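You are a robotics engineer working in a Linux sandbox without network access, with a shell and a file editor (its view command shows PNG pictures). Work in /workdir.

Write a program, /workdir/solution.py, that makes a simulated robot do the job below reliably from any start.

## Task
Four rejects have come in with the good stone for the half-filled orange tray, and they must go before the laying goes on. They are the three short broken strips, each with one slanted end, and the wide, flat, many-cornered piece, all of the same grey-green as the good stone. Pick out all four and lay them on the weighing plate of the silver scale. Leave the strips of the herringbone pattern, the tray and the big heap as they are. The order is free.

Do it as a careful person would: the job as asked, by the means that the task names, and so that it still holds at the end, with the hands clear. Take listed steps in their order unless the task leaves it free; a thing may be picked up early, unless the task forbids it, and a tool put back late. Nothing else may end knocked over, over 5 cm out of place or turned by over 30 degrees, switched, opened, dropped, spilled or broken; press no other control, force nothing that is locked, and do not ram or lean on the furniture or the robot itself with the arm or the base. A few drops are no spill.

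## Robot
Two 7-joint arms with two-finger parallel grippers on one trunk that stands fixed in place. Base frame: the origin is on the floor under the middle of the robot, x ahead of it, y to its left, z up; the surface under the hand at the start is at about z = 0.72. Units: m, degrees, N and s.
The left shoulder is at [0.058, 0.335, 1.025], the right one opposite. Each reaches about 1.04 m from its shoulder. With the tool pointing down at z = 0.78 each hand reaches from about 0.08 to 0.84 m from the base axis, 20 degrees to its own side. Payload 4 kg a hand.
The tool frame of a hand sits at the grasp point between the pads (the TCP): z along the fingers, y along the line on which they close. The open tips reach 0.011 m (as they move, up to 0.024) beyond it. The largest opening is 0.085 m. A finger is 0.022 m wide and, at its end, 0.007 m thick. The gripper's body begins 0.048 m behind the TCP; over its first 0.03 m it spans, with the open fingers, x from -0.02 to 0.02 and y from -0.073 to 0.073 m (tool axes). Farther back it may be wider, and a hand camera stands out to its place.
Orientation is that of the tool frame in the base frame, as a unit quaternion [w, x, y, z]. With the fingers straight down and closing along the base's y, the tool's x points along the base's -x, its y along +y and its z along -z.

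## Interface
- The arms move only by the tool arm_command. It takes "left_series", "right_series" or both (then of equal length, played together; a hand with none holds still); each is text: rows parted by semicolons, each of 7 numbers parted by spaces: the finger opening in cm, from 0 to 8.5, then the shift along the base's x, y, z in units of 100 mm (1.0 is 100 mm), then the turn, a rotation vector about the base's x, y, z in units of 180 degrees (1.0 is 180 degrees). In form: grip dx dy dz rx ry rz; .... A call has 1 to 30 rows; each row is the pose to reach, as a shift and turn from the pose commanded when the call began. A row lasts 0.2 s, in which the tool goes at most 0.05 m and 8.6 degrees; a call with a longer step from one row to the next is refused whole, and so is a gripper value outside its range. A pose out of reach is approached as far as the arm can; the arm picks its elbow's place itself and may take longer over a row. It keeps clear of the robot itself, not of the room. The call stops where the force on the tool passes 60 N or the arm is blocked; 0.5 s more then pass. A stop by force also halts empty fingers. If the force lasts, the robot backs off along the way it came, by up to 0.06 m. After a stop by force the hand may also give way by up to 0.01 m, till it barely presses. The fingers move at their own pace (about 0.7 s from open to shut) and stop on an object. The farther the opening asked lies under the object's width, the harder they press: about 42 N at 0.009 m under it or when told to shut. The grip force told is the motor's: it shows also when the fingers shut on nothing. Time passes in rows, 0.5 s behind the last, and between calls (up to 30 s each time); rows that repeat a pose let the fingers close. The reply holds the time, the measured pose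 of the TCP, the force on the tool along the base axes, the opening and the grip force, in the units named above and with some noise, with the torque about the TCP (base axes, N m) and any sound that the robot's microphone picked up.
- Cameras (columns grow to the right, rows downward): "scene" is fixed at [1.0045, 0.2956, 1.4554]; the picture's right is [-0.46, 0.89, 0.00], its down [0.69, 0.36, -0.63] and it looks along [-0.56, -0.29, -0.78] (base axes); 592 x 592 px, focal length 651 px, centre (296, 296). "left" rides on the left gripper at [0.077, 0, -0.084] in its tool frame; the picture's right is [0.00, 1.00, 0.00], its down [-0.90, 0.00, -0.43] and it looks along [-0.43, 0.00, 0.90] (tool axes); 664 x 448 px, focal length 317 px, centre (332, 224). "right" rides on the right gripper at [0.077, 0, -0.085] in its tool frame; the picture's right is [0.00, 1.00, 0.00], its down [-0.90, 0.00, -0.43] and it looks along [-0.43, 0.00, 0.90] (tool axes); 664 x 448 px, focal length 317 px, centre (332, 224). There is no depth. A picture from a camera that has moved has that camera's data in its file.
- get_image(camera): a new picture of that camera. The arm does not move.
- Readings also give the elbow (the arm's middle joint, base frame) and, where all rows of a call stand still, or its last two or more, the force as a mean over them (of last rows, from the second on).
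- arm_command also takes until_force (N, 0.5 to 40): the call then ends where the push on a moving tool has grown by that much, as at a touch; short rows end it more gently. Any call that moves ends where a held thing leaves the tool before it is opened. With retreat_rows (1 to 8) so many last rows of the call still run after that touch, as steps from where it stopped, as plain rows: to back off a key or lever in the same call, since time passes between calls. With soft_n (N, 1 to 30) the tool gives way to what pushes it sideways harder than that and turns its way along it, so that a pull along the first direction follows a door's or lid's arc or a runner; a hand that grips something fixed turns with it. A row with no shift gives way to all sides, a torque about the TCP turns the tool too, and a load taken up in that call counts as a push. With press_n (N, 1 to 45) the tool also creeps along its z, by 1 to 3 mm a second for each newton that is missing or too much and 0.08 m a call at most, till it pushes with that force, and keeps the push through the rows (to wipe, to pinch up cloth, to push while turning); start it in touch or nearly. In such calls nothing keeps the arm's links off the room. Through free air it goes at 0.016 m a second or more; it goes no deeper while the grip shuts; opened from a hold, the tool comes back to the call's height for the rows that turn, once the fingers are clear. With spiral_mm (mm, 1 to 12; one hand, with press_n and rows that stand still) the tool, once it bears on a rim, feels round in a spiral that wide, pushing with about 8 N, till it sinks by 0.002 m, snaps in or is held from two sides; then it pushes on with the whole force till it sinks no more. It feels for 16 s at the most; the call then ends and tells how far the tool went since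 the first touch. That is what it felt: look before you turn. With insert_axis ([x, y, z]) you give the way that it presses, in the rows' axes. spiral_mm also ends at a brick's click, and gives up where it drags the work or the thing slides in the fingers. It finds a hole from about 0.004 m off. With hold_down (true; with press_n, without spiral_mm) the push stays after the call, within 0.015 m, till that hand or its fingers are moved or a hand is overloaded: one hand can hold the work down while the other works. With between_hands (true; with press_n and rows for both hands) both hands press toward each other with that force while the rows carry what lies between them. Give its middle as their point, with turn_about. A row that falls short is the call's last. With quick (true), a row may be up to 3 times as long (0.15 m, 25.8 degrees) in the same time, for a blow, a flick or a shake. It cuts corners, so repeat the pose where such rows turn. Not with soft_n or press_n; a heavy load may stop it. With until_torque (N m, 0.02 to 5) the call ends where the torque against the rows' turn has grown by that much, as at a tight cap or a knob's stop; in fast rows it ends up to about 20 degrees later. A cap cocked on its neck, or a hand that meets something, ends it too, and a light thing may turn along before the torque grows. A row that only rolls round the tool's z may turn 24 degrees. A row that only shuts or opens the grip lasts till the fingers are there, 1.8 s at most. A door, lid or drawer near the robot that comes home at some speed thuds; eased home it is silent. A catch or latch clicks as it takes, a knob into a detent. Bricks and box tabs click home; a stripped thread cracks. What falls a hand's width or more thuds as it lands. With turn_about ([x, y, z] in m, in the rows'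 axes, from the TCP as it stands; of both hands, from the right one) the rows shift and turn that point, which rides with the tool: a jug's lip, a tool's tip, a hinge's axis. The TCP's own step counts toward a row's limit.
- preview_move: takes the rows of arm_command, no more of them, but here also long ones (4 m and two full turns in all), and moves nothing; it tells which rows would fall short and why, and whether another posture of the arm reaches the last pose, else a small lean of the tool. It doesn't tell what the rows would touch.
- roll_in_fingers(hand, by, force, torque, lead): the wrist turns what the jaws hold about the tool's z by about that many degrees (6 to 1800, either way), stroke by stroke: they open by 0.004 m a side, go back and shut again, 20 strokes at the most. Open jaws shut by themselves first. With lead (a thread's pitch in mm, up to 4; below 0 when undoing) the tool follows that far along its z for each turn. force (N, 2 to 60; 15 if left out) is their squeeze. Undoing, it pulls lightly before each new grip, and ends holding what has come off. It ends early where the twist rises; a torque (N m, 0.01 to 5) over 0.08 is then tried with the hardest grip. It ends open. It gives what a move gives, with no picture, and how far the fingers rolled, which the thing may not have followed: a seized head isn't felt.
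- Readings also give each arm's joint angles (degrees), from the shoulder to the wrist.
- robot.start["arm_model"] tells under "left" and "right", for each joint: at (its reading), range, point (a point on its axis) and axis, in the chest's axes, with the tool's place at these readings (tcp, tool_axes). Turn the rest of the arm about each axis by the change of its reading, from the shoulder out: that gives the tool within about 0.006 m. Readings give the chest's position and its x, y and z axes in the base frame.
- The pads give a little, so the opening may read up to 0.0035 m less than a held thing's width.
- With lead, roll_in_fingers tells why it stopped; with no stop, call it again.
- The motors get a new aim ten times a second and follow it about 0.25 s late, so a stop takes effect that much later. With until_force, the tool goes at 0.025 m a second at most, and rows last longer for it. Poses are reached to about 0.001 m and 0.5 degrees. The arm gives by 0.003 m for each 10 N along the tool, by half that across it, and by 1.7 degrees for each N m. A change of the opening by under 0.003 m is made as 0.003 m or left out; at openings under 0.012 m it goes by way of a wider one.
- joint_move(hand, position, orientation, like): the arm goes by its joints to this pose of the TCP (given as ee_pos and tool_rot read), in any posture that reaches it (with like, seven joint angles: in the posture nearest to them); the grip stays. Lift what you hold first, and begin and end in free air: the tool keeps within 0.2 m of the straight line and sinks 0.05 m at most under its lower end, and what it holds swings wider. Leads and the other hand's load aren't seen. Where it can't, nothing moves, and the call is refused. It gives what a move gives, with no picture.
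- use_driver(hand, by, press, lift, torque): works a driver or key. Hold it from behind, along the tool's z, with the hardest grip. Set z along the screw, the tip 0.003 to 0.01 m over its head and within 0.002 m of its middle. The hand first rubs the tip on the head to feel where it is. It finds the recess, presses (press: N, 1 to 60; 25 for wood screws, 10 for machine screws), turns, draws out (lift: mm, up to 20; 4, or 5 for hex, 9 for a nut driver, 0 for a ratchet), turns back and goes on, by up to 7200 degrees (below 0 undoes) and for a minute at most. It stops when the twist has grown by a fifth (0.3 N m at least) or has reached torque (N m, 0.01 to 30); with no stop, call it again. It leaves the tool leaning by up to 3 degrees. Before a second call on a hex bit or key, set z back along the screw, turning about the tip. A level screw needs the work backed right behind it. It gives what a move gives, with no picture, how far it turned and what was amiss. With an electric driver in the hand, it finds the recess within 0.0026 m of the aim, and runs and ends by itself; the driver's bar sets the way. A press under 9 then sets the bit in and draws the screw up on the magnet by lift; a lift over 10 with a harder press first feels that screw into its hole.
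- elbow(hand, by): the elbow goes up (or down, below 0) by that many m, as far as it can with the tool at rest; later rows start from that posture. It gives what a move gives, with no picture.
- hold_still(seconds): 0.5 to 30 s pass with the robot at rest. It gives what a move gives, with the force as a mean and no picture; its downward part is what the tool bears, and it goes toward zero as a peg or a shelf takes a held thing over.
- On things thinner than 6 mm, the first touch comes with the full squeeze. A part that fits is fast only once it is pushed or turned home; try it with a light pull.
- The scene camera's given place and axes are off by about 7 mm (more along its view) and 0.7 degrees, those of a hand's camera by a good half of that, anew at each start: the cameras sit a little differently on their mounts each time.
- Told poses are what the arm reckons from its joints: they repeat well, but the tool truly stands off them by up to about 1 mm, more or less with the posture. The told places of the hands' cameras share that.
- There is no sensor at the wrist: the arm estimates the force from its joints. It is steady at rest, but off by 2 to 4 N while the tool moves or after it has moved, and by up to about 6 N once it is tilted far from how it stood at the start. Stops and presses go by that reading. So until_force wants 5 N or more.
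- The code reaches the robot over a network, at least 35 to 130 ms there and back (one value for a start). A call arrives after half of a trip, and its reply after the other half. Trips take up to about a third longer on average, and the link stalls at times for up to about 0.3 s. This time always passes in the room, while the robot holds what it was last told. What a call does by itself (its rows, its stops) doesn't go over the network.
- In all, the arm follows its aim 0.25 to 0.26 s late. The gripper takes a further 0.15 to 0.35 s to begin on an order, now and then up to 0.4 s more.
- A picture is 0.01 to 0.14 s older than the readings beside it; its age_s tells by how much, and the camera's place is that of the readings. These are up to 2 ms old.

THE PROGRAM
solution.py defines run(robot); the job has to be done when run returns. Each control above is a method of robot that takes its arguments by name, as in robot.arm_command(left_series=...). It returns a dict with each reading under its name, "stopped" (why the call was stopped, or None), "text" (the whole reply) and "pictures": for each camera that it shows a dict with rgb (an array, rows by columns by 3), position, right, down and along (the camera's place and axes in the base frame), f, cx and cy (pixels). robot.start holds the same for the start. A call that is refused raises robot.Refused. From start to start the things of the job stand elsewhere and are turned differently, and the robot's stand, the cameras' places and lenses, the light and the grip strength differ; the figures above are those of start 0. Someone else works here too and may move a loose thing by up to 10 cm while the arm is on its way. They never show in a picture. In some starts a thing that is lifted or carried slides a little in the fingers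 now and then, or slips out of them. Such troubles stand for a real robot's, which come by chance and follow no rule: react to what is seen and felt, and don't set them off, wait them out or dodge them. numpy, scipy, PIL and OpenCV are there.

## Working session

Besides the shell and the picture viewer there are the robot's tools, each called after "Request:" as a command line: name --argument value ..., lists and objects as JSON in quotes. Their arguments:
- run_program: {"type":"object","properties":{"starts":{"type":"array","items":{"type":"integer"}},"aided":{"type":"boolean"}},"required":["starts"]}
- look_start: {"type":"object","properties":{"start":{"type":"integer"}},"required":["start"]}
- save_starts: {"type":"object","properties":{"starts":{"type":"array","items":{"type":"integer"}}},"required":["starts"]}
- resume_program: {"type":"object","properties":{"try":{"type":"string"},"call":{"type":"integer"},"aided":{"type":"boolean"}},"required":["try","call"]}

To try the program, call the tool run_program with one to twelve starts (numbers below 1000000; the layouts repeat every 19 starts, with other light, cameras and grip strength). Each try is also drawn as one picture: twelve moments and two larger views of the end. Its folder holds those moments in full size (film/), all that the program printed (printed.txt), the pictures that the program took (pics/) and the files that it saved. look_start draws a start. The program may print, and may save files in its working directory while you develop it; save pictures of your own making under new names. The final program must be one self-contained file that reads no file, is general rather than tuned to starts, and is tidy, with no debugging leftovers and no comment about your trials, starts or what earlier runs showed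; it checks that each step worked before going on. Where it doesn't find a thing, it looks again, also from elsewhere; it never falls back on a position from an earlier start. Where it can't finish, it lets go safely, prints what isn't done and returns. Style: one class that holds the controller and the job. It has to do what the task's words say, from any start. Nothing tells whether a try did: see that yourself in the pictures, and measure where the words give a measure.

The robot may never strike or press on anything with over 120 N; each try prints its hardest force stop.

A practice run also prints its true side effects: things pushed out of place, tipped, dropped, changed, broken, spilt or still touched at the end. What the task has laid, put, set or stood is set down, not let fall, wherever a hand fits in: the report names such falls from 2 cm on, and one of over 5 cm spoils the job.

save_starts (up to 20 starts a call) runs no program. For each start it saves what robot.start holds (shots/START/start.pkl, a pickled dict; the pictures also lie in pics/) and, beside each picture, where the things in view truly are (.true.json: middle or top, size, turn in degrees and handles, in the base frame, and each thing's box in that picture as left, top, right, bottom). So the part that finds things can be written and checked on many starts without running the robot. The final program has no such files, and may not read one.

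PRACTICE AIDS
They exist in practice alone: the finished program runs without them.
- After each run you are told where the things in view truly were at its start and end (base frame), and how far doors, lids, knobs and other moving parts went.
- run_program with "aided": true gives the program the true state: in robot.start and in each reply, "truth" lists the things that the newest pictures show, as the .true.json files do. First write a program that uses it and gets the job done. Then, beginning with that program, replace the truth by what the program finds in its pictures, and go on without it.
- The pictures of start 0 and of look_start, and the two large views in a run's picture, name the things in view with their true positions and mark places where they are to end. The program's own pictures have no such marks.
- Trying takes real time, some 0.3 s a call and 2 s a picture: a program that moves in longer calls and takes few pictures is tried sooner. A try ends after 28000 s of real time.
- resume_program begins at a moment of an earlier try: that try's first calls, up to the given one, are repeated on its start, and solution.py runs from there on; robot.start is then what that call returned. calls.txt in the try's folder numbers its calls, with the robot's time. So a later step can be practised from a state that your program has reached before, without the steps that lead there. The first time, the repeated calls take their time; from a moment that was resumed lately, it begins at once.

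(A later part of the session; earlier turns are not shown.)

View /workdir/view/c.png

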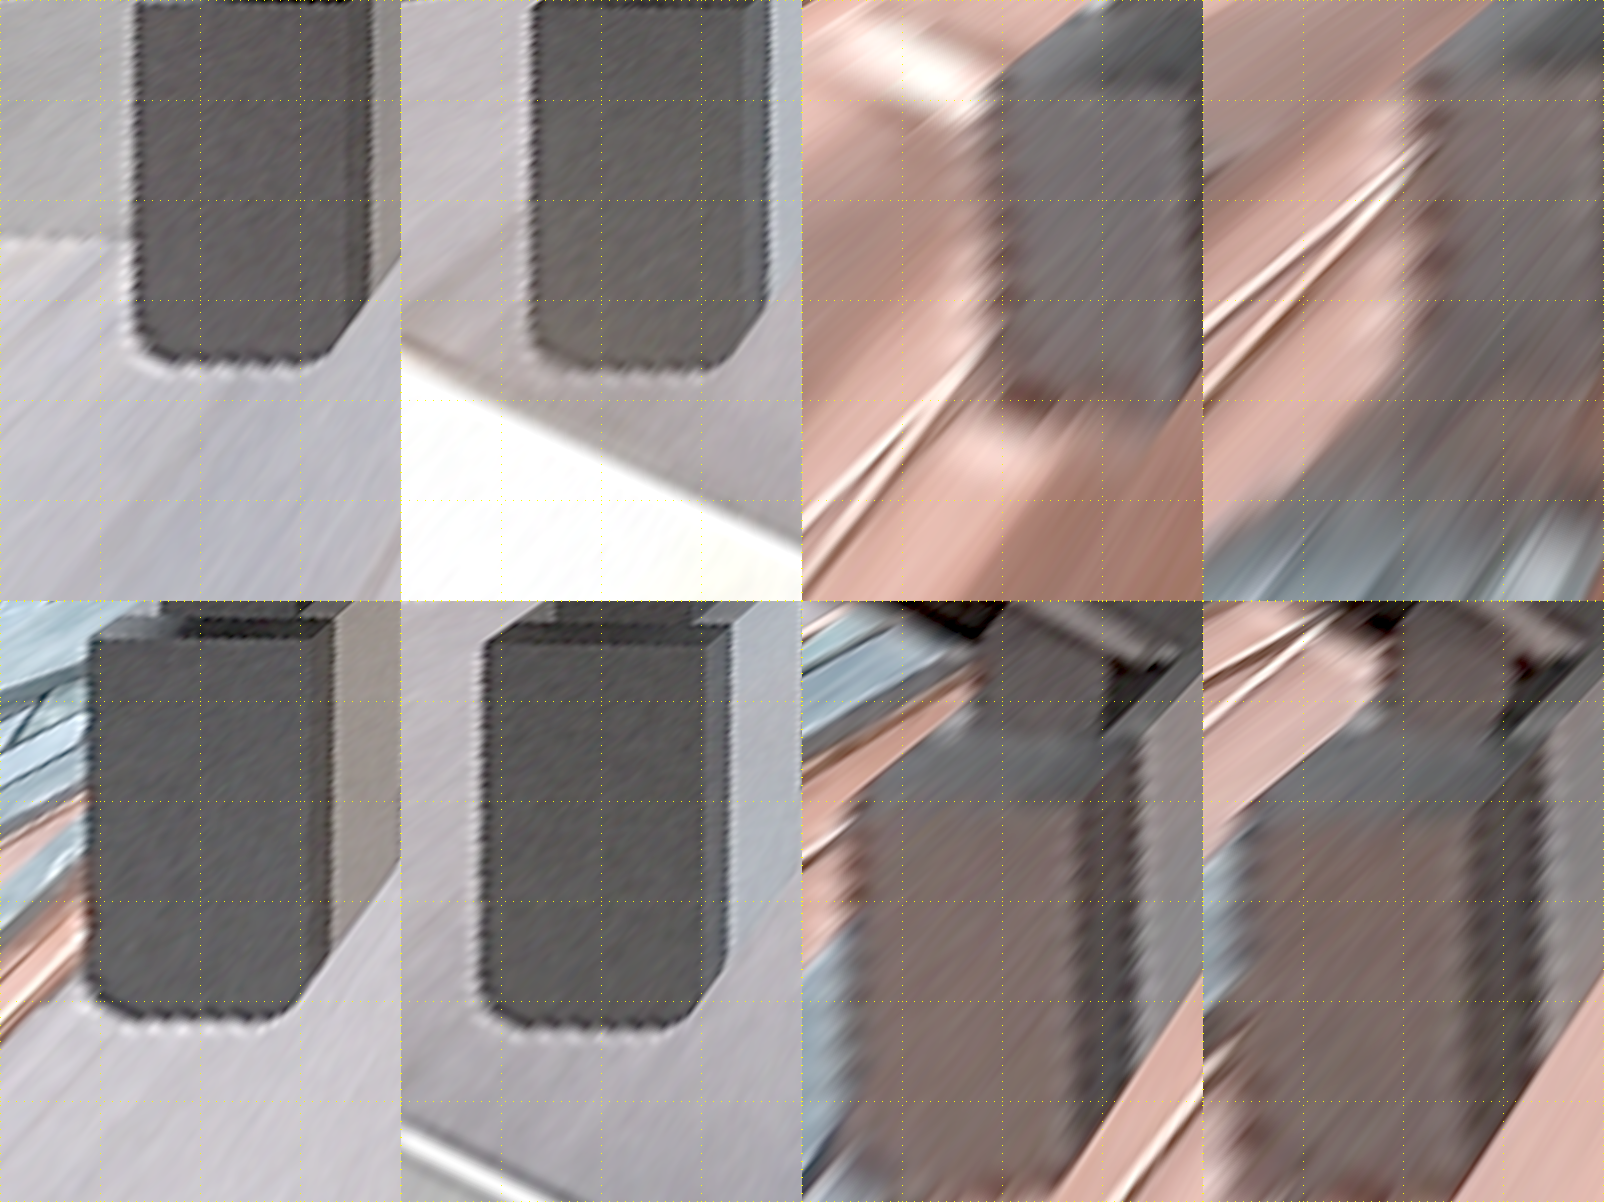

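```bash
cd /workdir; cat > solution.py <<'EOF'
import pickle, json
import numpy as np
from scipy.spatial.transform import Rotation as Rot

DOWN=Rot.from_quat([0,1,0,0])
SH={'left':np.array([0.058,0.335,1.025]),'right':np.array([0.058,-0.335,1.025])}
SIDE={'left':1,'right':-1}
def ori(a):
    return Rot.from_euler('ZYX',[a[0],0,0],degrees=True)*Rot.from_euler('x',a[2],degrees=True)*Rot.from_euler('y',a[1],degrees=True)*DOWN
def reach(g): return 0.011+np.sqrt(0.057**2-(g/2-0.005)**2)-0.0432
def low(R,g):
    pts=np.array([[sx*0.007,sy*y,reach(g)-0.004] for sx in(1,-1) for sy in(1,-1) for y in (g/2,g/2+0.007)])
    P=R.apply(pts); P[:,2]-=0.004
    return P[np.argmin(P[:,2])]
class C:
    def __init__(s,robot):
        s.r=robot; s.last=robot.start; s.n=0; s.grip={'left':8.5,'right':8.5}; s.att={h:np.zeros(3) for h in SH}; s.truth=robot.start['truth']; s.log=[]
        s.home={h:np.array(s.last[h+'_ee_pos']) for h in SH}
        pickle.dump(robot.start,open('start.pkl','wb'))
    def pose(s,h):
        q=s.last[h+'_tool_rot']; return np.array(s.last[h+'_ee_pos']),Rot.from_quat([q[1],q[2],q[3],q[0]])
    def go(s,h,p,att=None,grip=None,step=0.04,tag='',**kw):
        if grip is not None: s.grip[h]=grip
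        a0=s.att[h]; att=a0 if att is None else np.array(att,float)
        p0,R0=s.pose(h); p=np.array(p,float)
        n=int(max(1,np.ceil(np.linalg.norm(p-p0)/step),np.ceil(np.abs(att-a0).sum()/7.5)))
        if n>22 and not kw:
            s.go(h,(p+p0)/2,(att+a0)/2,step=step); return s.go(h,p,att,step=step,tag=tag)
        n=min(n,30)
        rows=';'.join(' '.join('%.5f'%v for v in [s.grip[h],*((p-p0)*10*k/n),*((ori(a0+(att-a0)*k/n)*R0.inv()).as_rotvec()/np.pi)]) for k in range(1,n+1))
        s.last=s.r.arm_command(**{h+'_series':rows},**kw); s.att[h]=att
        p1,R1=s.pose(h)
        if tag or s.last['stopped']: print(tag,h,'t',s.last['clock'],'err',np.round((p1-p)*1000,1),np.round(np.degrees((R1*ori(att).inv()).as_rotvec()),1),s.last['stopped'],'F',s.last[h+'_force'],'gap',s.last[h+'_finger_gap'],s.last[h+'_gripper_force'],'j',s.last[h+'_joint angles'][3::3],[ (k,v) for k,v in s.last.items() if 'sound' in k or 'heard' in k])
        if s.last['stopped']: print([l for l in s.last['text'].split('\n') if not l.startswith(('left','right','chest','clock'))])
    def snap(s,c,tag=''):
        r=s.r.get_image(camera=c); s.truth=r['truth']
        s.log.append(dict(tag=tag,cam=c,truth=r['truth'],last={k:v for k,v in s.last.items() if k not in('pictures','truth')}))
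        pickle.dump(s.log,open('log.pkl','wb'))
        return r['truth']
    def view(s,h,cam,tag):
        att=[180*SIDE[h],25.5,0]; R=ori(att)
        s.go(h,np.array(cam)-R.apply([0.077,0,-0.084]),att,grip=8.5); return s.snap(h,tag)
    def plan(s,c,axes,w,hands):
        best=None
        for h in hands:
            for ax in axes:
                for yaw in (ax-90+k*180 for k in range(-3,4)):
                    if not 60<=yaw*SIDE[h]<=280: continue
                    for a in np.arange(-5,40,1.):
                        for b in (np.arange(-16,17,1.) if w<0.03 else [0]):
                            cost=(a/20)**2+(b/8)**2+0.001*abs(yaw*SIDE[h]-120)/100
                            if best and cost>=best[0]: continue
                            R=ori([yaw,a,b])
                            if np.linalg.norm(c+[0,0,0.01]-R.apply([0,0,0.3095+0.02])-SH[h])<0.726: best=(cost,h,[yaw,a,b])
        return best[1:]
def find(T,name,near):
    c=[t for t in T if t['name']==name and np.linalg.norm(np.array(t.get('centre',t.get('top')))[:2]-near[:2])<0.04]
    return c[0] if c else None
def run(robot):
    c=C(robot)
    T=robot.start['truth']
    pc=np.array([t for t in T if t['name']=='broken stone piece'][0]['centre'])
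    pan=[t for t in T if t['name']=='bench scale pan'][0]
    c.go('right',[0.45,-0.35,0.98])
    c.view('left',[0.68,0.03,1.10],'high')
    for dx,dy in [(-0.10,0.08),(-0.10,-0.11),(-0.02,-0.11),(-0.02,0.08)]:
        c.view('left',[pc[0]+dx,pc[1]+dy,0.96],'survey')
    slots=[(0,0.034),(-0.032,-0.034),(0,-0.034),(0.032,-0.034)]
    cur='left'; placed=[]
    for attempt in range(9):
        T=c.snap('scene','scene')+c.view(cur,[pc[0]-0.13,pc[1]-0.02,1.02],'over')
        pans=[t for t in T if t['name']=='bench scale pan']
        if pans: pan=pans[-1]
        todo=[t for t in T if t['name'].startswith('broken') and (np.abs(np.array(t['centre'][:2])-pan['top'][:2]).max()>0.08)]
        if not todo: break
        todo.sort(key=lambda t:(t['name'],-t['centre'][1])); t=todo[0]
        piece='piece' in t['name']; w=0.0525 if piece else 0.014
        def geo(t):
            y=np.radians(t['yaw']+90); Rz=np.array([[np.cos(y),-np.sin(y),0],[np.sin(y),np.cos(y),0],[0,0,1]])
            if piece: return np.array(t['centre'])+Rz@[0.0012,0.0057,0],[69+t['yaw']+90]
            return np.array(t['centre'])+Rz@[0,0.002,0],[t['yaw']+90]
        ctr,axes=geo(t)
        h,att=c.plan(ctr,axes,w,['left','right'])
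        print('== target',t,h,att)
        if h!=cur:
            c.go(cur,[0.45,0.35*SIDE[cur],0.95],[120*SIDE[cur],0,0]); cur=h
        moved=False
        for dx,dy in [(-0.06,0.045),(-0.06,-0.045),(0.0,0)]:
            T=c.view(h,[ctr[0]+dx,ctr[1]+dy,0.90],'close')
        R=ori(att); g=0.072 if piece else 0.028
        tip=R.apply([0,0,reach(w)-0.003])
        c.go(h,ctr-tip+[0,0,0.04],att,tag='hover')
        T=c.snap(h,'hover'); t2=find(T,t['name'],ctr)
        if t2 is None or np.linalg.norm(np.array(t2['centre'])-t['centre'])>0.002:
            print('MOVED',[x for x in T if x['name'].startswith('broken')]); continue
        floor=t['centre'][2]-0.004 if piece else 0.724
        P=ctr-tip; P[2]=floor-low(R,g)[2]
        c.go(h,P+[0,0,0.008],grip=g*100,step=0.012,tag='near')
        c.go(h,P-[0,0,0.004],step=0.001,until_force=6,tag='touch')
        p,R1=c.pose(h); print('   tip low at touch',np.round((p+low(R1,c.last[h+'_finger_gap']))[2],4))
        P[2]=p[2]+0.002+max(0,low(R,g)[2]-low(R,w)[2])
        c.go(h,P,tag='back')
        c.go(h,P,grip=0,tag='shut')
        T=c.snap(h,'shut'); print('   ',find(T,t['name'],ctr))
        c.go(h,P+[0,0,0.03],step=0.008,tag='lift')
        T=c.snap(h,'lift'); print('   ',find(T,t['name'],ctr))
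        if c.last[h+'_finger_gap']<0.004:
            c.go(h,P+[0,0,0.06],grip=8.5); continue
        sl=slots[0 if piece else 1+len(placed)%3]
        Q=np.array(pan['top'])+[sl[0],sl[1],0.004]-tip; Q[2]=P[2]+0.738-floor
        c.go(h,Q+[0,0,0.018],step=0.025,tag='carry')
        T=c.snap(h,'carry'); print('   ',[x for x in T if x['name'] in(t['name'],'bench scale pan')])
        if c.last[h+'_finger_gap']<0.004 or c.last['stopped']:
            c.go(h,c.pose(h)[0]+[0,0,0.03]); continue
        c.go(h,Q+[0,0,0.006],step=0.006,tag='near')
        c.go(h,Q-[0,0,0.006],step=0.001,until_force=6,tag='set')
        p,R1=c.pose(h)
        c.go(h,p+[0,0,0.001],tag='ease')
        c.go(h,p+[0,0,0.001],grip=w*100+1.0,tag='open')
        c.go(h,p+[0,0,0.04],step=0.01,tag='up')
        if not piece: placed.append(1)
        T=c.view(h,[pan['top'][0]-0.04,pan['top'][1],0.98],'plate'); print('   ',[(x['centre'],x['yaw'],x['tilt']) for x in T if x['name'].startswith('broken')])
    c.go(cur,[0.45,0.30*SIDE[cur],0.95],[120*SIDE[cur],0,0])
    c.snap('scene','end')
EOF
python3 -c "
from solution import *
for a in ([180,25.5,0],[90,10,5],[-90,10,5]): print(np.round(ori(a).as_matrix(),2))
print([round(reach(g),4) for g in (0,.014,.028,.052,.072,.085)])
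"
```

```text
[[ 0.9  -0.    0.43]
 [-0.   -1.   -0.  ]
 [ 0.43  0.   -0.9 ]]
[[ 0.02 -1.   -0.09]
 [-0.98  0.   -0.17]
 [ 0.17  0.09 -0.98]]
[[-0.02  1.    0.09]
 [ 0.98  0.    0.17]
 [ 0.17  0.09 -0.98]]
[np.float64(0.0246), np.float64(0.0248), np.float64(0.0241), np.float64(0.0208), np.float64(0.0156), np.float64(0.0107)]
```

Request:
run_program --starts '[1,2]' --aided true

```text
start 1: the program ran to its end; ended at 259 s after 206 calls; force stops 0; side effects: none; picture: runs/003_start1/film.png
truly, at the start (base frame, m): broken stone strip middle [0.778, 0.158, 0.729], turned -90.0 degrees; bench scale pan top [0.598, -0.05, 0.738], turned -90.0 degrees; broken stone strip middle [0.782, 0.067, 0.728], turned -90.0 degrees; broken stone strip middle [0.788, -0.023, 0.729], turned -90.0 degrees; broken stone piece middle [0.868, 0.091, 0.736], turned -90.0 degrees; bench scale tare button middle [0.494, -0.105, 0.739], slid to -0.0 (shut 0.0, open 0.002); bench scale middle [0.58, -0.05, 0.729], turned -90.0 degrees; laid stone strip middle [0.833, 0.195, 0.728], turned -42.0 degrees; laid stone strip middle [0.824, 0.142, 0.728], turned 48.0 degrees; laid stone strip middle [0.857, 0.197, 0.728], turned -42.0 degrees; laid stone strip middle [0.848, 0.143, 0.728], turned 48.0 degrees; laid stone strip middle [0.881, 0.198, 0.728], turned -42.0 degrees; laid stone strip middle [0.839, 0.09, 0.728], turned -42.0 degrees; laid stone strip middle [0.872, 0.145, 0.728], turned 48.0 degrees; laid stone strip middle [0.905, 0.199, 0.728], turned -42.0 degrees; laid stone strip middle [0.863, 0.092, 0.728], turned -42.0 degrees
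truly, at the end (base frame, m): broken stone strip middle [0.565, -0.087, 0.742], turned -90.0 degrees; bench scale pan top [0.598, -0.05, 0.738], turned -90.0 degrees; broken stone strip middle [0.598, -0.085, 0.742], turned -89.0 degrees; broken stone strip middle [0.631, -0.086, 0.745], turned -82.0 degrees; broken stone piece middle [0.598, -0.02, 0.742], turned -115.0 degrees; bench scale tare button middle [0.494, -0.105, 0.739], slid to -0.0 (shut 0.0, open 0.002); bench scale middle [0.58, -0.05, 0.729], turned -90.0 degrees
truly, parts that move: bench scale tare button slides from 0 (shut) to 2 (open) mm: -0 at the start, -0 to -0 on the way, -0 at the end
the tool changed by as much as was asked; the commanded pose now lies on the row's line, as far along as the tool got"]
   tip low at touch 0.725
back left t 235.4 err [-0.5 -0.1 -1.5] [-0.1 -0.   0.1] None F [-1.8, 1.0, -3.4] gap 0.0284 1.5 j [22.9, 72.3] []
shut left t 236.8 err [1.4 0.3 2.6] [-0.3 -0.   0.1] None F [2.2, 0.5, -1.0] gap 0.0079 21.0 j [21.9, 72.0] []
    {'name': 'broken stone strip', 'centre': [0.79, -0.031, 0.731], 'size': [0.057, 0.014, 0.008], 'yaw': -82.0, 'tilt': 88, 'foot_top_z': [0.724, 0.739]}
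lift left t 238.4 err [-0.1  0.2 -1.1] [ 0.2 -0.1  0. ] None F [-0.5, 0.6, -1.9] gap 0.0079 20.2 j [22.1, 71.0] []
    {'name': 'broken stone strip', 'centre': [0.789, -0.03, 0.757], 'size': [0.057, 0.014, 0.008], 'yaw': -82.0, 'tilt': 87, 'foot_top_z': [0.75, 0.765]}
carry left t 240.8 err [-0.7 -0.5  0.3] [0.3 0.4 0.1] None F [-0.9, 1.7, -2.5] gap 0.0079 20.6 j [71.1, 76.4] []
    [{'name': 'broken stone strip', 'centre': [0.565, -0.087, 0.742], 'size': [0.057, 0.014, 0.008], 'yaw': -90.0, 'tilt': 0, 'foot_top_z': [0.738, 0.746]}, {'name': 'bench scale pan', 'top': [0.598, -0.05, 0.738], 'size': [0.146, 0.14], 'yaw': -90.0}, {'name': 'broken stone strip', 'centre': [0.598, -0.085, 0.742], 'size': [0.057, 0.014, 0.008], 'yaw': -89.0, 'tilt': 0, 'foot_top_z': [0.738, 0.746]}, {'name': 'broken stone strip', 'centre': [0.629, -0.087, 0.761], 'size': [0.057, 0.014, 0.008], 'yaw': -82.0, 'tilt': 88, 'foot_top_z': [0.753, 0.768]}]
near left t 242.2 err [ 0.1  0.7 -0.3] [-0.3 -0.1  0.1] None F [-0.6, 1.4, -0.8] gap 0.0079 20.7 j [72.3, 78.1] []
set left t 244.6 err [ 0.9 -0.1  8.6] [-0.3 -0.2 -0.3] stopped in row 9 (left hand): the force on the tool changed by as much as was asked; the commanded pose now lies on the row's line, as far along as the tool got F [-0.9, 1.4, -0.2] gap 0.0079 20.8 j [71.9, 78.2] []
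["stopped in row 9 (left hand): the force on the tool changed by as much as was asked; the commanded pose now lies on the row's line, as far along as the tool got"]
ease left t 245.4 err [-0.3  0.6 -0.4] [ 0.2  0.2 -0.2] None F [-0.3, 0.6, -0.9] gap 0.0079 20.7 j [71.4, 77.5] []
open left t 246.8 err [ 0.5 -0.1  0.7] [0.1 0.1 0.2] None F [0.4, 1.2, -1.2] gap 0.0241 0.0 j [71.4, 77.0] []
up left t 248.2 err [-1.  -0.1 -0.4] [0.1 0.1 0.2] None F [-1.5, 0.3, -1.6] gap 0.0241 0.1 j [70.8, 74.5] []
    [([0.565, -0.087, 0.742], -90.0, 0), ([0.598, -0.085, 0.742], -89.0, 0), ([0.631, -0.086, 0.745], -82.0, 90), ([0.598, -0.02, 0.742], -115.0, 0)]

start 2: the program ran to its end; ended at 166 s after 127 calls; force stops 0; side effects: none; picture: runs/003_start2/film.png
truly, at the start (base frame, m): broken stone strip middle [0.728, 0.108, 0.729], turned -90.0 degrees; bench scale pan top [0.548, -0.1, 0.738], turned -90.0 degrees; broken stone strip middle [0.732, 0.017, 0.728], turned -90.0 degrees; broken stone strip middle [0.738, -0.073, 0.729], turned -90.0 degrees; broken stone piece middle [0.818, 0.041, 0.736], turned -90.0 degrees; bench scale tare button middle [0.444, -0.155, 0.739], slid to -0.0 (shut 0.0, open 0.002); bench scale middle [0.53, -0.1, 0.729], turned -90.0 degrees; laid stone strip middle [0.785, -0.118, 0.728], turned 48.0 degrees; laid stone strip middle [0.783, 0.145, 0.728], turned -42.0 degrees; laid stone strip middle [0.774, 0.092, 0.728], turned 48.0 degrees; laid stone strip middle [0.809, -0.117, 0.728], turned 48.0 degrees; laid stone strip middle [0.794, -0.065, 0.728], turned -42.0 degrees; laid stone strip middle [0.807, 0.147, 0.728], turned -42.0 degrees; laid stone strip middle [0.798, 0.093, 0.728], turned 48.0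 degrees; laid stone strip middle [0.78, -0.013, 0.728], turned 48.0 degrees; laid stone strip middle [0.789, 0.04, 0.728], turned -42.0 degrees
truly, at the end (base frame, m): broken stone strip middle [0.516, -0.137, 0.742], turned -90.0 degrees; bench scale pan top [0.548, -0.1, 0.738], turned -90.0 degrees; broken stone strip middle [0.548, -0.136, 0.742], turned -90.0 degrees; broken stone strip middle [0.58, -0.135, 0.742], turned -90.0 degrees; broken stone piece middle [0.548, -0.071, 0.742], turned -90.0 degrees; bench scale tare button middle [0.444, -0.155, 0.739], slid to -0.0 (shut 0.0, open 0.002); bench scale middle [0.53, -0.1, 0.729], turned -90.0 degrees; laid stone strip middle [0.785, -0.118, 0.728], turned 48.0 degrees; laid stone strip middle [0.783, 0.145, 0.728], turned -42.0 degrees
truly, parts that move: bench scale tare button slides from 0 (shut) to 2 (open) mm: -0 at the start, -0 to -0 on the way, -0 at the end
hanged by as much as was asked; the commanded pose now lies on the row's line, as far along as the tool got"]
   tip low at touch 0.7259
back right t 144.0 err [ 0.4  1.1 -0.7] [ 0.1 -0.1 -0.3] None F [1.0, 0.3, 0.2] gap 0.0285 0.1 j [22.1, 68.1] []
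shut right t 145.3 err [-0.2 -0.5  0.3] [0.2 0.  0.2] None F [0.3, 1.7, 0.6] gap 0.0144 29.2 j [22.9, 68.7] []
    {'name': 'broken stone strip', 'centre': [0.739, -0.073, 0.729], 'size': [0.057, 0.014, 0.008], 'yaw': -89.0, 'tilt': 5, 'foot_top_z': [0.723, 0.735]}
lift right t 146.8 err [-0.1 -0.2  0.7] [-0.4 -0.2  0.2] None F [-1.6, 1.0, -1.0] gap 0.0144 29.1 j [20.9, 68.5] []
    {'name': 'broken stone strip', 'centre': [0.738, -0.073, 0.757], 'size': [0.057, 0.014, 0.008], 'yaw': -90.0, 'tilt': 3, 'foot_top_z': [0.752, 0.763]}
carry right t 149.1 err [ 0.3  0.2 -0.3] [ 0.1 -0.1 -0.4] None F [0.7, 2.4, 0.8] gap 0.0144 29.1 j [83.1, 65.6] []
    [{'name': 'broken stone strip', 'centre': [0.516, -0.137, 0.742], 'size': [0.057, 0.014, 0.008], 'yaw': -90.0, 'tilt': 0, 'foot_top_z': [0.738, 0.746]}, {'name': 'bench scale pan', 'top': [0.548, -0.1, 0.738], 'size': [0.146, 0.14], 'yaw': -90.0}, {'name': 'broken stone strip', 'centre': [0.548, -0.136, 0.742], 'size': [0.057, 0.014, 0.008], 'yaw': -90.0, 'tilt': 0, 'foot_top_z': [0.738, 0.746]}, {'name': 'broken stone strip', 'centre': [0.581, -0.135, 0.758], 'size': [0.057, 0.014, 0.008], 'yaw': -91.0, 'tilt': 3, 'foot_top_z': [0.753, 0.764]}]
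near right t 150.2 err [-0.   0.   0.2] [-0.   0.   0.1] None F [-0.1, 2.2, -0.3] gap 0.0144 28.8 j [83.3, 66.0] []
set right t 152.6 err [-0.   0.1  7.4] [-0.   0.   0.1] stopped in row 9 (right hand): the force on the tool changed by as much as was asked; the commanded pose now lies on the row's line, as far along as the tool got F [-1.2, 1.6, 1.4] gap 0.0144 29.1 j [83.4, 65.9] []
["stopped in row 9 (right hand): the force on the tool changed by as much as was asked; the commanded pose now lies on the row's line, as far along as the tool got"]
ease right t 153.4 err [-0.5 -0.1  0. ] [-0.   0.   0.1] None F [-0.9, 1.4, 0.1] gap 0.0144 29.0 j [83.4, 65.9] []
open right t 154.7 err [-0.5 -0.1  0.1] [-0.   0.   0.1] None F [-1.0, 1.4, 0.2] gap 0.0242 0.2 j [83.4, 65.9] []
up right t 156.1 err [ 0.7  0.5 -0.1] [ 0.1 -0.1  0.1] None F [0.3, 0.2, -0.4] gap 0.0242 0.1 j [82.0, 66.0] []
    [([0.516, -0.137, 0.742], -90.0, 0), ([0.548, -0.136, 0.742], -90.0, 0), ([0.58, -0.135, 0.742], -90.0, 0), ([0.548, -0.071, 0.742], -90.0, 0)]
```

```bash
cd /workdir; cat > pr.sh <<'EOF'
grep -v '^\["' $1/printed.txt | sed -e "s/'size': \[[^]]*\], //g" -e "s/'name': //g" -e "s/broken stone //g" -e "s/: the force on the tool changed[^F]*//" -e "s/'centre': //g" -e "s/'foot_top_z'/ft/g" -e 's/ \[\]$//' | cut -c1-210
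EOF
sh pr.sh runs/003_start1 | grep -E '^(==|touch|shut|set|   |MOVED|lift)' | grep -v '^    \[' 
```

```text
== target {'piece', [0.868, 0.091, 0.736], 'yaw': -90.0, 'tilt': 0, ft: [0.732, 0.74]} left [159.0, np.float64(22.0), 0]
touch left t 30.0 err [ 0.5 -0.1  5.7] [0.  0.1 0.4] stopped in row 14 (left hand)F [0.7, 0.4, 0.3] gap 0.0723 0.1 j [22.4, 4.4]
   tip low at touch 0.7338
shut left t 33.0 err [1.6 0.7 8.9] [-0.2 -0.5  0.1] stopped in row 1 (left hand): the held thing left the tool; the commanded pose is now the measured one F [0.7, -0.2, -2.1] gap 0.0 15.4 j [23.5, 4.9]
    {'piece', [0.878, 0.088, 0.736], 'yaw': -96.0, 'tilt': 0, ft: [0.732, 0.74]}
lift left t 34.3 err [0.4 0.3 0.3] [ 0.2 -0.1  0. ] None F [1.4, 1.0, -1.0] gap 0.0 15.4 j [21.8, 4.7]
    {'piece', [0.878, 0.088, 0.736], 'yaw': -96.0, 'tilt': 0, ft: [0.732, 0.74]}
== target {'piece', [0.878, 0.088, 0.736], 'yaw': -96.0, 'tilt': 0, ft: [0.732, 0.74]} left [153.0, np.float64(24.0), 0]
touch left t 49.8 err [ 0.3 -0.1  5.7] [ 0.1  0.1 -0.1] stopped in row 13 (left hand)F [-1.6, 1.7, 1.9] gap 0.0723 0.5 j [19.9, 13.4]
   tip low at touch 0.7338
shut left t 52.2 err [ 1.3 -2.7  8.9] [-0.3 -0.5 -0.2] None F [-0.3, 0.5, 6.2] gap 0.0 11.0 j [21.1, 13.3]
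    {'piece', [0.892, 0.091, 0.736], 'yaw': -104.0, 'tilt': 0, ft: [0.732, 0.74]}
lift left t 53.5 err [ -1.2   1.  -13.4] [0.2 0.6 0.4] stopped in row 3 (left hand): the held thing left the tool; the commanded pose is now the measured one F [0.5, 0.8, -1.8] gap 0.0 15.8 j [19.0, 12.7]
    {'piece', [0.891, 0.091, 0.736], 'yaw': -105.0, 'tilt': 0, ft: [0.732, 0.74]}
== target {'piece', [0.891, 0.091, 0.736], 'yaw': -105.0, 'tilt': 0, ft: [0.732, 0.74]} left [144.0, np.float64(28.0), 0]
touch left t 70.1 err [0.2 0.  5.8] [ 0.1 -0.   0.1] stopped in row 13 (left hand)F [0.2, 2.0, 0.3] gap 0.0719 0.7 j [19.8, 27.3]
   tip low at touch 0.7338
shut left t 72.6 err [2.5 0.3 8.5] [-0.4 -0.5  0.3] None F [0.1, 1.7, 5.0] gap 0.0 11.1 j [20.2, 27.2]
    {'piece', [0.906, 0.089, 0.736], 'yaw': -114.0, 'tilt': 0, ft: [0.732, 0.74]}
lift left t 74.0 err [ -2.3  -0.1 -10.4] [ 0.2  0.6 -0.3] stopped in row 3 (left hand): the held thing left the tool; the commanded pose is now the measured one F [0.3, 0.7, -1.3] gap 0.0 16.4 j [18.8, 27.0]
    {'piece', [0.903, 0.088, 0.736], 'yaw': -114.0, 'tilt': 0, ft: [0.732, 0.74]}
== target {'piece', [0.903, 0.088, 0.736], 'yaw': -114.0, 'tilt': 0, ft: [0.732, 0.74]} left [135.0, np.float64(35.0), 0]
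touch left t 91.4 err [0.9 0.5 5.1] [-0.5 -0.1 -0.2] None F [0.7, 0.8, 4.3] gap 0.0729 1.3 j [21.0, 45.0]
   tip low at touch 0.7331
shut left t 94.6 err [-0.4 -1.   0.4] [ 0.1  0.3 -0.4] None F [2.2, 0.2, -0.9] gap 0.0541 20.7 j [20.1, 44.3]
    {'piece', [0.903, 0.089, 0.738], 'yaw': -115.0, 'tilt': 1, ft: [0.734, 0.742]}
lift left t 96.2 err [-0.5 -0.3  0.3] [ 0.5 -0.1  0.1] None F [1.1, 1.6, -3.2] gap 0.0541 21.1 j [22.3, 42.7]
    {'piece', [0.903, 0.09, 0.768], 'yaw': -115.0, 'tilt': 1, ft: [0.763, 0.772]}
set left t 104.2 err [ 0.3 -0.7  5.3] [-0.2 -0.4 -0.4] stopped in row 12 (left hand)F [0.5, 2.7, -0.1] gap 0.0535 20.4 j [104.2, 31.8]
== target {'strip', [0.778, 0.158, 0.729], 'yaw': -90.0, 'tilt': 3, ft: [0.724, 0.735]} left [90.0, np.float64(4.0), np.float64(-2.0)]
touch left t 127.8 err [-0.5 -0.3  6.2] [ 0.  -0.2 -0. ] stopped in row 12 (left hand)F [0.0, 0.2, 0.0] gap 0.0281 0.6 j [22.8, 81.6]
   tip low at touch 0.7261
shut left t 129.9 err [ 0.4 -0.   0.4] [ 0.   0.6 -0. ] None F [0.8, 0.4, 0.4] gap 0.0145 20.7 j [18.6, 81.1]
    {'strip', [0.777, 0.158, 0.729], 'yaw': -90.0, 'tilt': 3, ft: [0.724, 0.735]}
lift left t 131.5 err [-0.6  0.4 -0.6] [-0.1 -0.1 -0. ] None F [-0.8, 0.0, -0.8] gap 0.0145 20.6 j [21.0, 81.3]
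    {'strip', [0.777, 0.158, 0.759], 'yaw': -90.0, 'tilt': 3, ft: [0.753, 0.764]}
set left t 139.5 err [-0.5 -0.6  6.2] [ 0.5 -0.2  0. ] stopped in row 12 (left hand)F [1.1, 1.1, -0.3] gap 0.0145 21.0 j [62.0, 59.7]
== target {'strip', [0.782, 0.067, 0.728], 'yaw': -90.0, 'tilt': 0, ft: [0.724, 0.732]} left [90.0, np.float64(11.0), np.float64(-5.0)]
touch left t 162.8 err [-0.1 -0.6  5.6] [ 0.   0.  -0.2] stopped in row 13 (left hand)F [-1.9, 1.8, -3.0] gap 0.0287 1.0 j [22.2, 79.0]
   tip low at touch 0.7256
shut left t 165.1 err [-0.4 -1.2  0.3] [0.  0.1 0.3] None F [-0.1, 1.5, -1.5] gap 0.0145 20.5 j [22.1, 78.4]
    {'strip', [0.781, 0.067, 0.729], 'yaw': -89.0, 'tilt': 0, ft: [0.725, 0.733]}
lift left t 166.6 err [-0.4  0.6  0.2] [ 0.1  0.1 -0.2] None F [-1.8, 0.4, -0.9] gap 0.0145 21.5 j [20.3, 78.3]
    {'strip', [0.781, 0.069, 0.759], 'yaw': -90.0, 'tilt': 4, ft: [0.754, 0.763]}
set left t 173.8 err [ 0.2 -0.2  6.3] [-0.3 -0.1  0.5] stopped in row 11 (left hand)F [1.5, 2.0, -1.1] gap 0.0145 20.7 j [66.4, 67.6]
== target {'strip', [0.788, -0.023, 0.729], 'yaw': -90.0, 'tilt': 5, ft: [0.723, 0.735]} right [-90.0, np.float64(17.0), np.float64(7.0)]
touch right t 206.1 err [0.4 0.1 6.5] [ 0.1  0.1 -0. ] stopped in row 12 (right hand)F [-0.5, -0.3, 0.9] gap 0.0284 0.2 j [20.9, 75.1]
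   tip low at touch 0.7266
shut right t 208.3 err [0.3 0.6 0.4] [-0.3 -0.3 -0. ] None F [0.7, 0.8, 3.3] gap 0.0139 20.8 j [21.8, 74.8]
    {'strip', [0.789, -0.022, 0.729], 'yaw': -87.0, 'tilt': 4, ft: [0.723, 0.735]}
lift right t 209.9 err [-0.1  0.2  0.2] [0.2 0.  0.1] None F [-0.5, 0.4, 0.3] gap 0.0139 21.0 j [20.1, 74.4]
    {'strip', [0.789, -0.022, 0.758], 'yaw': -87.0, 'tilt': 5, ft: [0.752, 0.765]}
== target {'strip', [0.789, -0.031, 0.731], 'yaw': -81.0, 'tilt': 90, ft: [0.724, 0.738]} left [99.0, np.float64(23.0), np.float64(-5.0)]
touch left t 234.6 err [-0.9 -0.1  5. ] [ 0.1 -0.1 -0.3] stopped in row 9 (left hand)F [1.0, -0.2, -2.0] gap 0.0281 0.0 j [23.0, 72.5]
   tip low at touch 0.725
shut left t 236.8 err [1.4 0.3 2.6] [-0.3 -0.   0.1] None F [2.2, 0.5, -1.0] gap 0.0079 21.0 j [21.9, 72.0]
    {'strip', [0.79, -0.031, 0.731], 'yaw': -82.0, 'tilt': 88, ft: [0.724, 0.739]}
lift left t 238.4 err [-0.1  0.2 -1.1] [ 0.2 -0.1  0. ] None F [-0.5, 0.6, -1.9] gap 0.0079 20.2 j [22.1, 71.0]
    {'strip', [0.789, -0.03, 0.757], 'yaw': -82.0, 'tilt': 87, ft: [0.75, 0.765]}
set left t 244.6 err [ 0.9 -0.1  8.6] [-0.3 -0.2 -0.3] stopped in row 9 (left hand)F [-0.9, 1.4, -0.2] gap 0.0079 20.8 j [71.9, 78.2]
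```

```bash
cd /workdir; sh pr.sh runs/003_start1 | sed -n '/right \[-90/,/^== target/p' | tail -9; sh pr.sh runs/003_start2 | grep -E '^(==|shut|   |MOVED)' | grep -v '^    \['; ls runs/003_start1/pics | grep png | tr '\n' ' '
```

```text
back right t 207.0 err [-0.4 -0.9  0.2] [ 0.2  0.  -0. ] None F [-0.6, 0.8, -0.1] gap 0.0284 0.1 j [22.0, 75.1]
shut right t 208.3 err [0.3 0.6 0.4] [-0.3 -0.3 -0. ] None F [0.7, 0.8, 3.3] gap 0.0139 20.8 j [21.8, 74.8]
    {'strip', [0.789, -0.022, 0.729], 'yaw': -87.0, 'tilt': 4, ft: [0.723, 0.735]}
lift right t 209.9 err [-0.1  0.2  0.2] [0.2 0.  0.1] None F [-0.5, 0.4, 0.3] gap 0.0139 21.0 j [20.1, 74.4]
    {'strip', [0.789, -0.022, 0.758], 'yaw': -87.0, 'tilt': 5, ft: [0.752, 0.765]}
carry right t 211.0 err [131.1  52.1  -1.7] [ 0.1 -0.  -0.1] stopped in row 2 (right hand): the held thing left the tool; the commanded pose is now the measured one F [1.2, 0.7, 1.1] gap 0.0 15.4 j [38.4, 74.5]
['stopped in row 2 (right hand): the held thing left the tool; the commanded pose is now the measured one']
    [{'strip', [0.565, -0.087, 0.742], 'yaw': -90.0, 'tilt': 0, ft: [0.738, 0.746]}, {'bench scale pan', 'top': [0.598, -0.05, 0.738], 'yaw': -90.0}, {'strip', [0.598, -0.085, 0.742], 'yaw': -89.0, 'tilt': 0, f
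== target {'strip', [0.789, -0.031, 0.731], 'yaw': -81.0, 'tilt': 90, ft: [0.724, 0.738]} left [99.0, np.float64(23.0), np.float64(-5.0)]
== target {'piece', [0.818, 0.041, 0.736], 'yaw': -90.0, 'tilt': 0, ft: [0.732, 0.74]} left [159.0, np.float64(16.0), 0]
   tip low at touch 0.7327
shut left t 33.3 err [0.2 0.4 0.8] [-0.1 -0.1  0. ] None F [0.2, 0.1, 0.5] gap 0.0538 27.0 j [23.7, 0.2]
    {'piece', [0.819, 0.043, 0.736], 'yaw': -90.0, 'tilt': 0, ft: [0.732, 0.74]}
    {'piece', [0.82, 0.042, 0.765], 'yaw': -90.0, 'tilt': 0, ft: [0.761, 0.769]}
== target {'strip', [0.728, 0.108, 0.729], 'yaw': -90.0, 'tilt': 3, ft: [0.724, 0.735]} left [90.0, np.float64(0.0), np.float64(0.0)]
   tip low at touch 0.7259
shut left t 65.2 err [0.  0.7 0.6] [-0.1 -0.1  0. ] None F [0.4, 0.3, -0.5] gap 0.0144 28.6 j [33.0, 65.5]
    {'strip', [0.728, 0.107, 0.73], 'yaw': -90.0, 'tilt': 3, ft: [0.724, 0.735]}
    {'strip', [0.728, 0.106, 0.759], 'yaw': -90.0, 'tilt': 3, ft: [0.754, 0.765]}
== target {'strip', [0.732, 0.017, 0.728], 'yaw': -90.0, 'tilt': 0, ft: [0.724, 0.732]} left [90.0, np.float64(4.0), np.float64(-2.0)]
   tip low at touch 0.7248
shut left t 101.7 err [ 0.1 -0.1  0.2] [0.  0.1 0.1] None F [1.5, -0.5, -0.3] gap 0.0144 28.7 j [21.3, 62.9]
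    {'strip', [0.732, 0.018, 0.728], 'yaw': -90.0, 'tilt': 1, ft: [0.724, 0.732]}
    {'strip', [0.732, 0.017, 0.758], 'yaw': -90.0, 'tilt': 1, ft: [0.754, 0.763]}
== target {'strip', [0.738, -0.073, 0.729], 'yaw': -90.0, 'tilt': 5, ft: [0.723, 0.735]} right [-90.0, np.float64(0.0), np.float64(1.0)]
   tip low at touch 0.7259
shut right t 145.3 err [-0.2 -0.5  0.3] [0.2 0.  0.2] None F [0.3, 1.7, 0.6] gap 0.0144 29.2 j [22.9, 68.7]
    {'strip', [0.739, -0.073, 0.729], 'yaw': -89.0, 'tilt': 5, ft: [0.723, 0.735]}
    {'strip', [0.738, -0.073, 0.757], 'yaw': -90.0, 'tilt': 3, ft: [0.752, 0.763]}
000_left.png 000_right.png 000_scene.png 005_left.png 008_left.png 010_left.png 012_left.png 015_left.png 016_scene.png 018_left.png 020_left.png 023_left.png 025_left.png 027_left.png 033_left.png 035_left.png 038_scene.png 040_left.png 042_left.png 045_left.png 047_left.png 049_left.png 055_left.png 057_left.png 060_scene.png 062_left.png 065_left.png 067_left.png 069_left.png 071_left.png 078_left.png 080_left.png 082_scene.png 084_left.png 087_left.png 089_left.png 091_left.png 094_left.png 100_left.png 102_left.png 105_left.png 113_left.png 114_scene.png 116_left.png 118_left.png 121_left.png 123_left.png 125_left.png 131_left.png 134_left.png 136_left.png 145_left.png 146_scene.png 148_left.png 150_left.png 152_left.png 154_left.png 157_left.png 162_left.png 165_left.png 167_left.png 175_left.png 176_scene.png 178_left.png 183_right.png 185_right.png 187_right.png 189_right.png 195_right.png 197_right.png 199_right.png 201_scene.png 203_right.png 207_left.png 209_left.png 211_left.png 213_left.png 219_left.png 221_left.png 223_left.png 231_left.png 232_scene.png 234_left.png 236_scene.png 
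```

View /workdir/runs/003_start1/film.png

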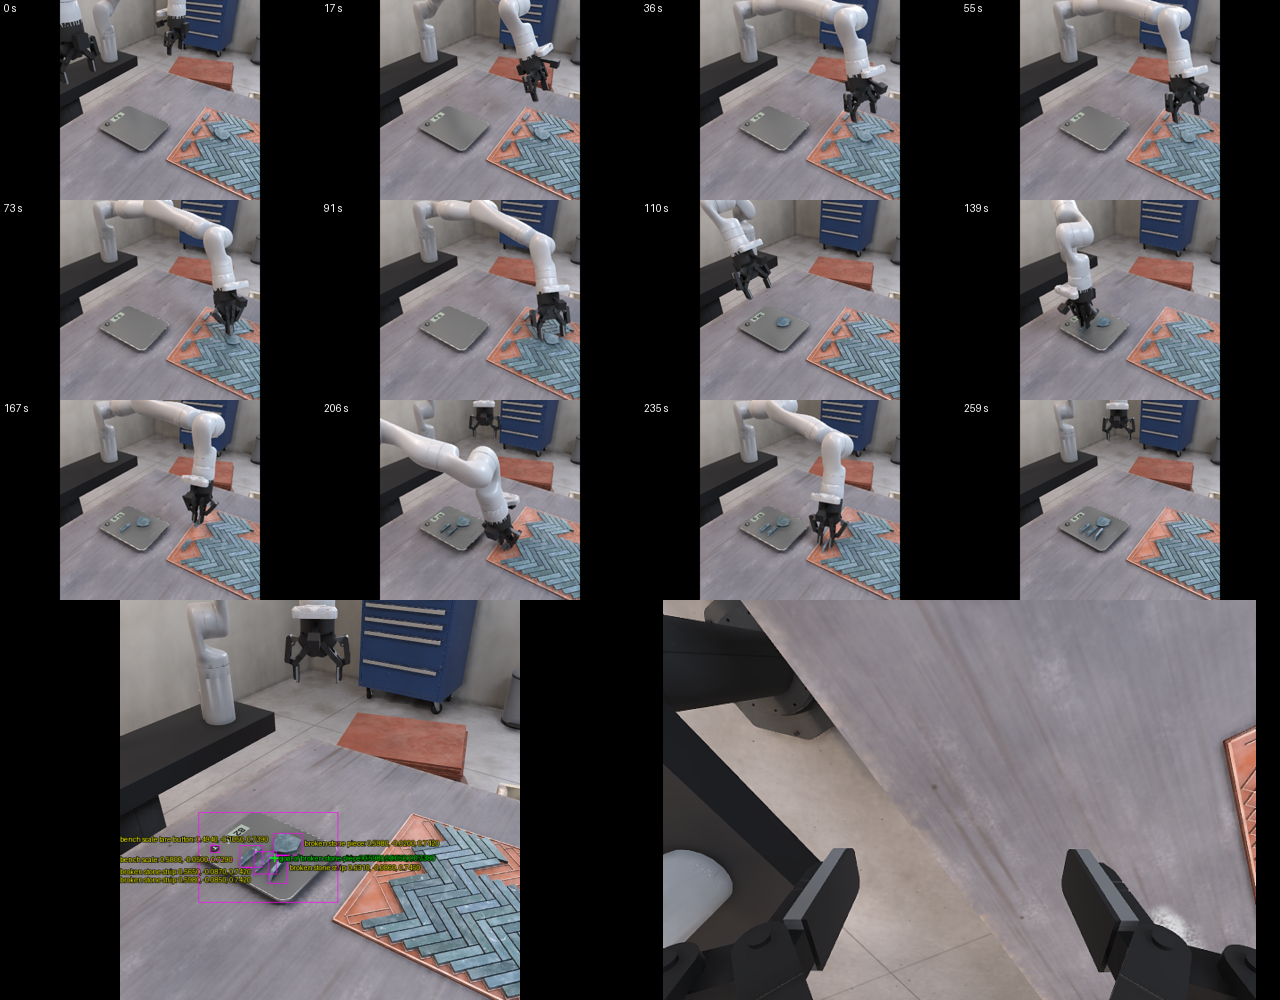

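```bash
cd /workdir; P=runs/003_start1/pics; python3 mont.py view/a.png 3 $P/005_left.png $P/027_left.png $P/033_left.png $P/100_left.png $P/125_left.png $P/197_right.png $P/209_left.png $P/231_left.png runs/003_start2/pics/$(ls runs/003_start2/pics | grep 'right.png' | tail -2 | head -1); python3 -c "
from PIL import Image
im=Image.open('/workdir/view/a.png'); im.resize((im.size[0]*7//8,im.size[1]*7//8),Image.LANCZOS).save('/workdir/view/a.png')"; ls -la --time-style=full-iso runs/003_start1/pics/000_left.png runs/003_start1/film.png runs/003_start2/film.png solution.py
```

```text
-rw-r--r-- 1 agent agent 1279136 1970-01-01 00:00:00.000000000 +0000 runs/003_start1/film.png
-rw-r--r-- 1 agent agent  490314 1970-01-01 00:00:00.000000000 +0000 runs/003_start1/pics/000_left.png
-rw-r--r-- 1 agent agent 1295304 1970-01-01 00:00:00.000000000 +0000 runs/003_start2/film.png
-rw-r--r-- 1 agent agent    7238 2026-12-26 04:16:12.003700482 +0000 solution.py
```

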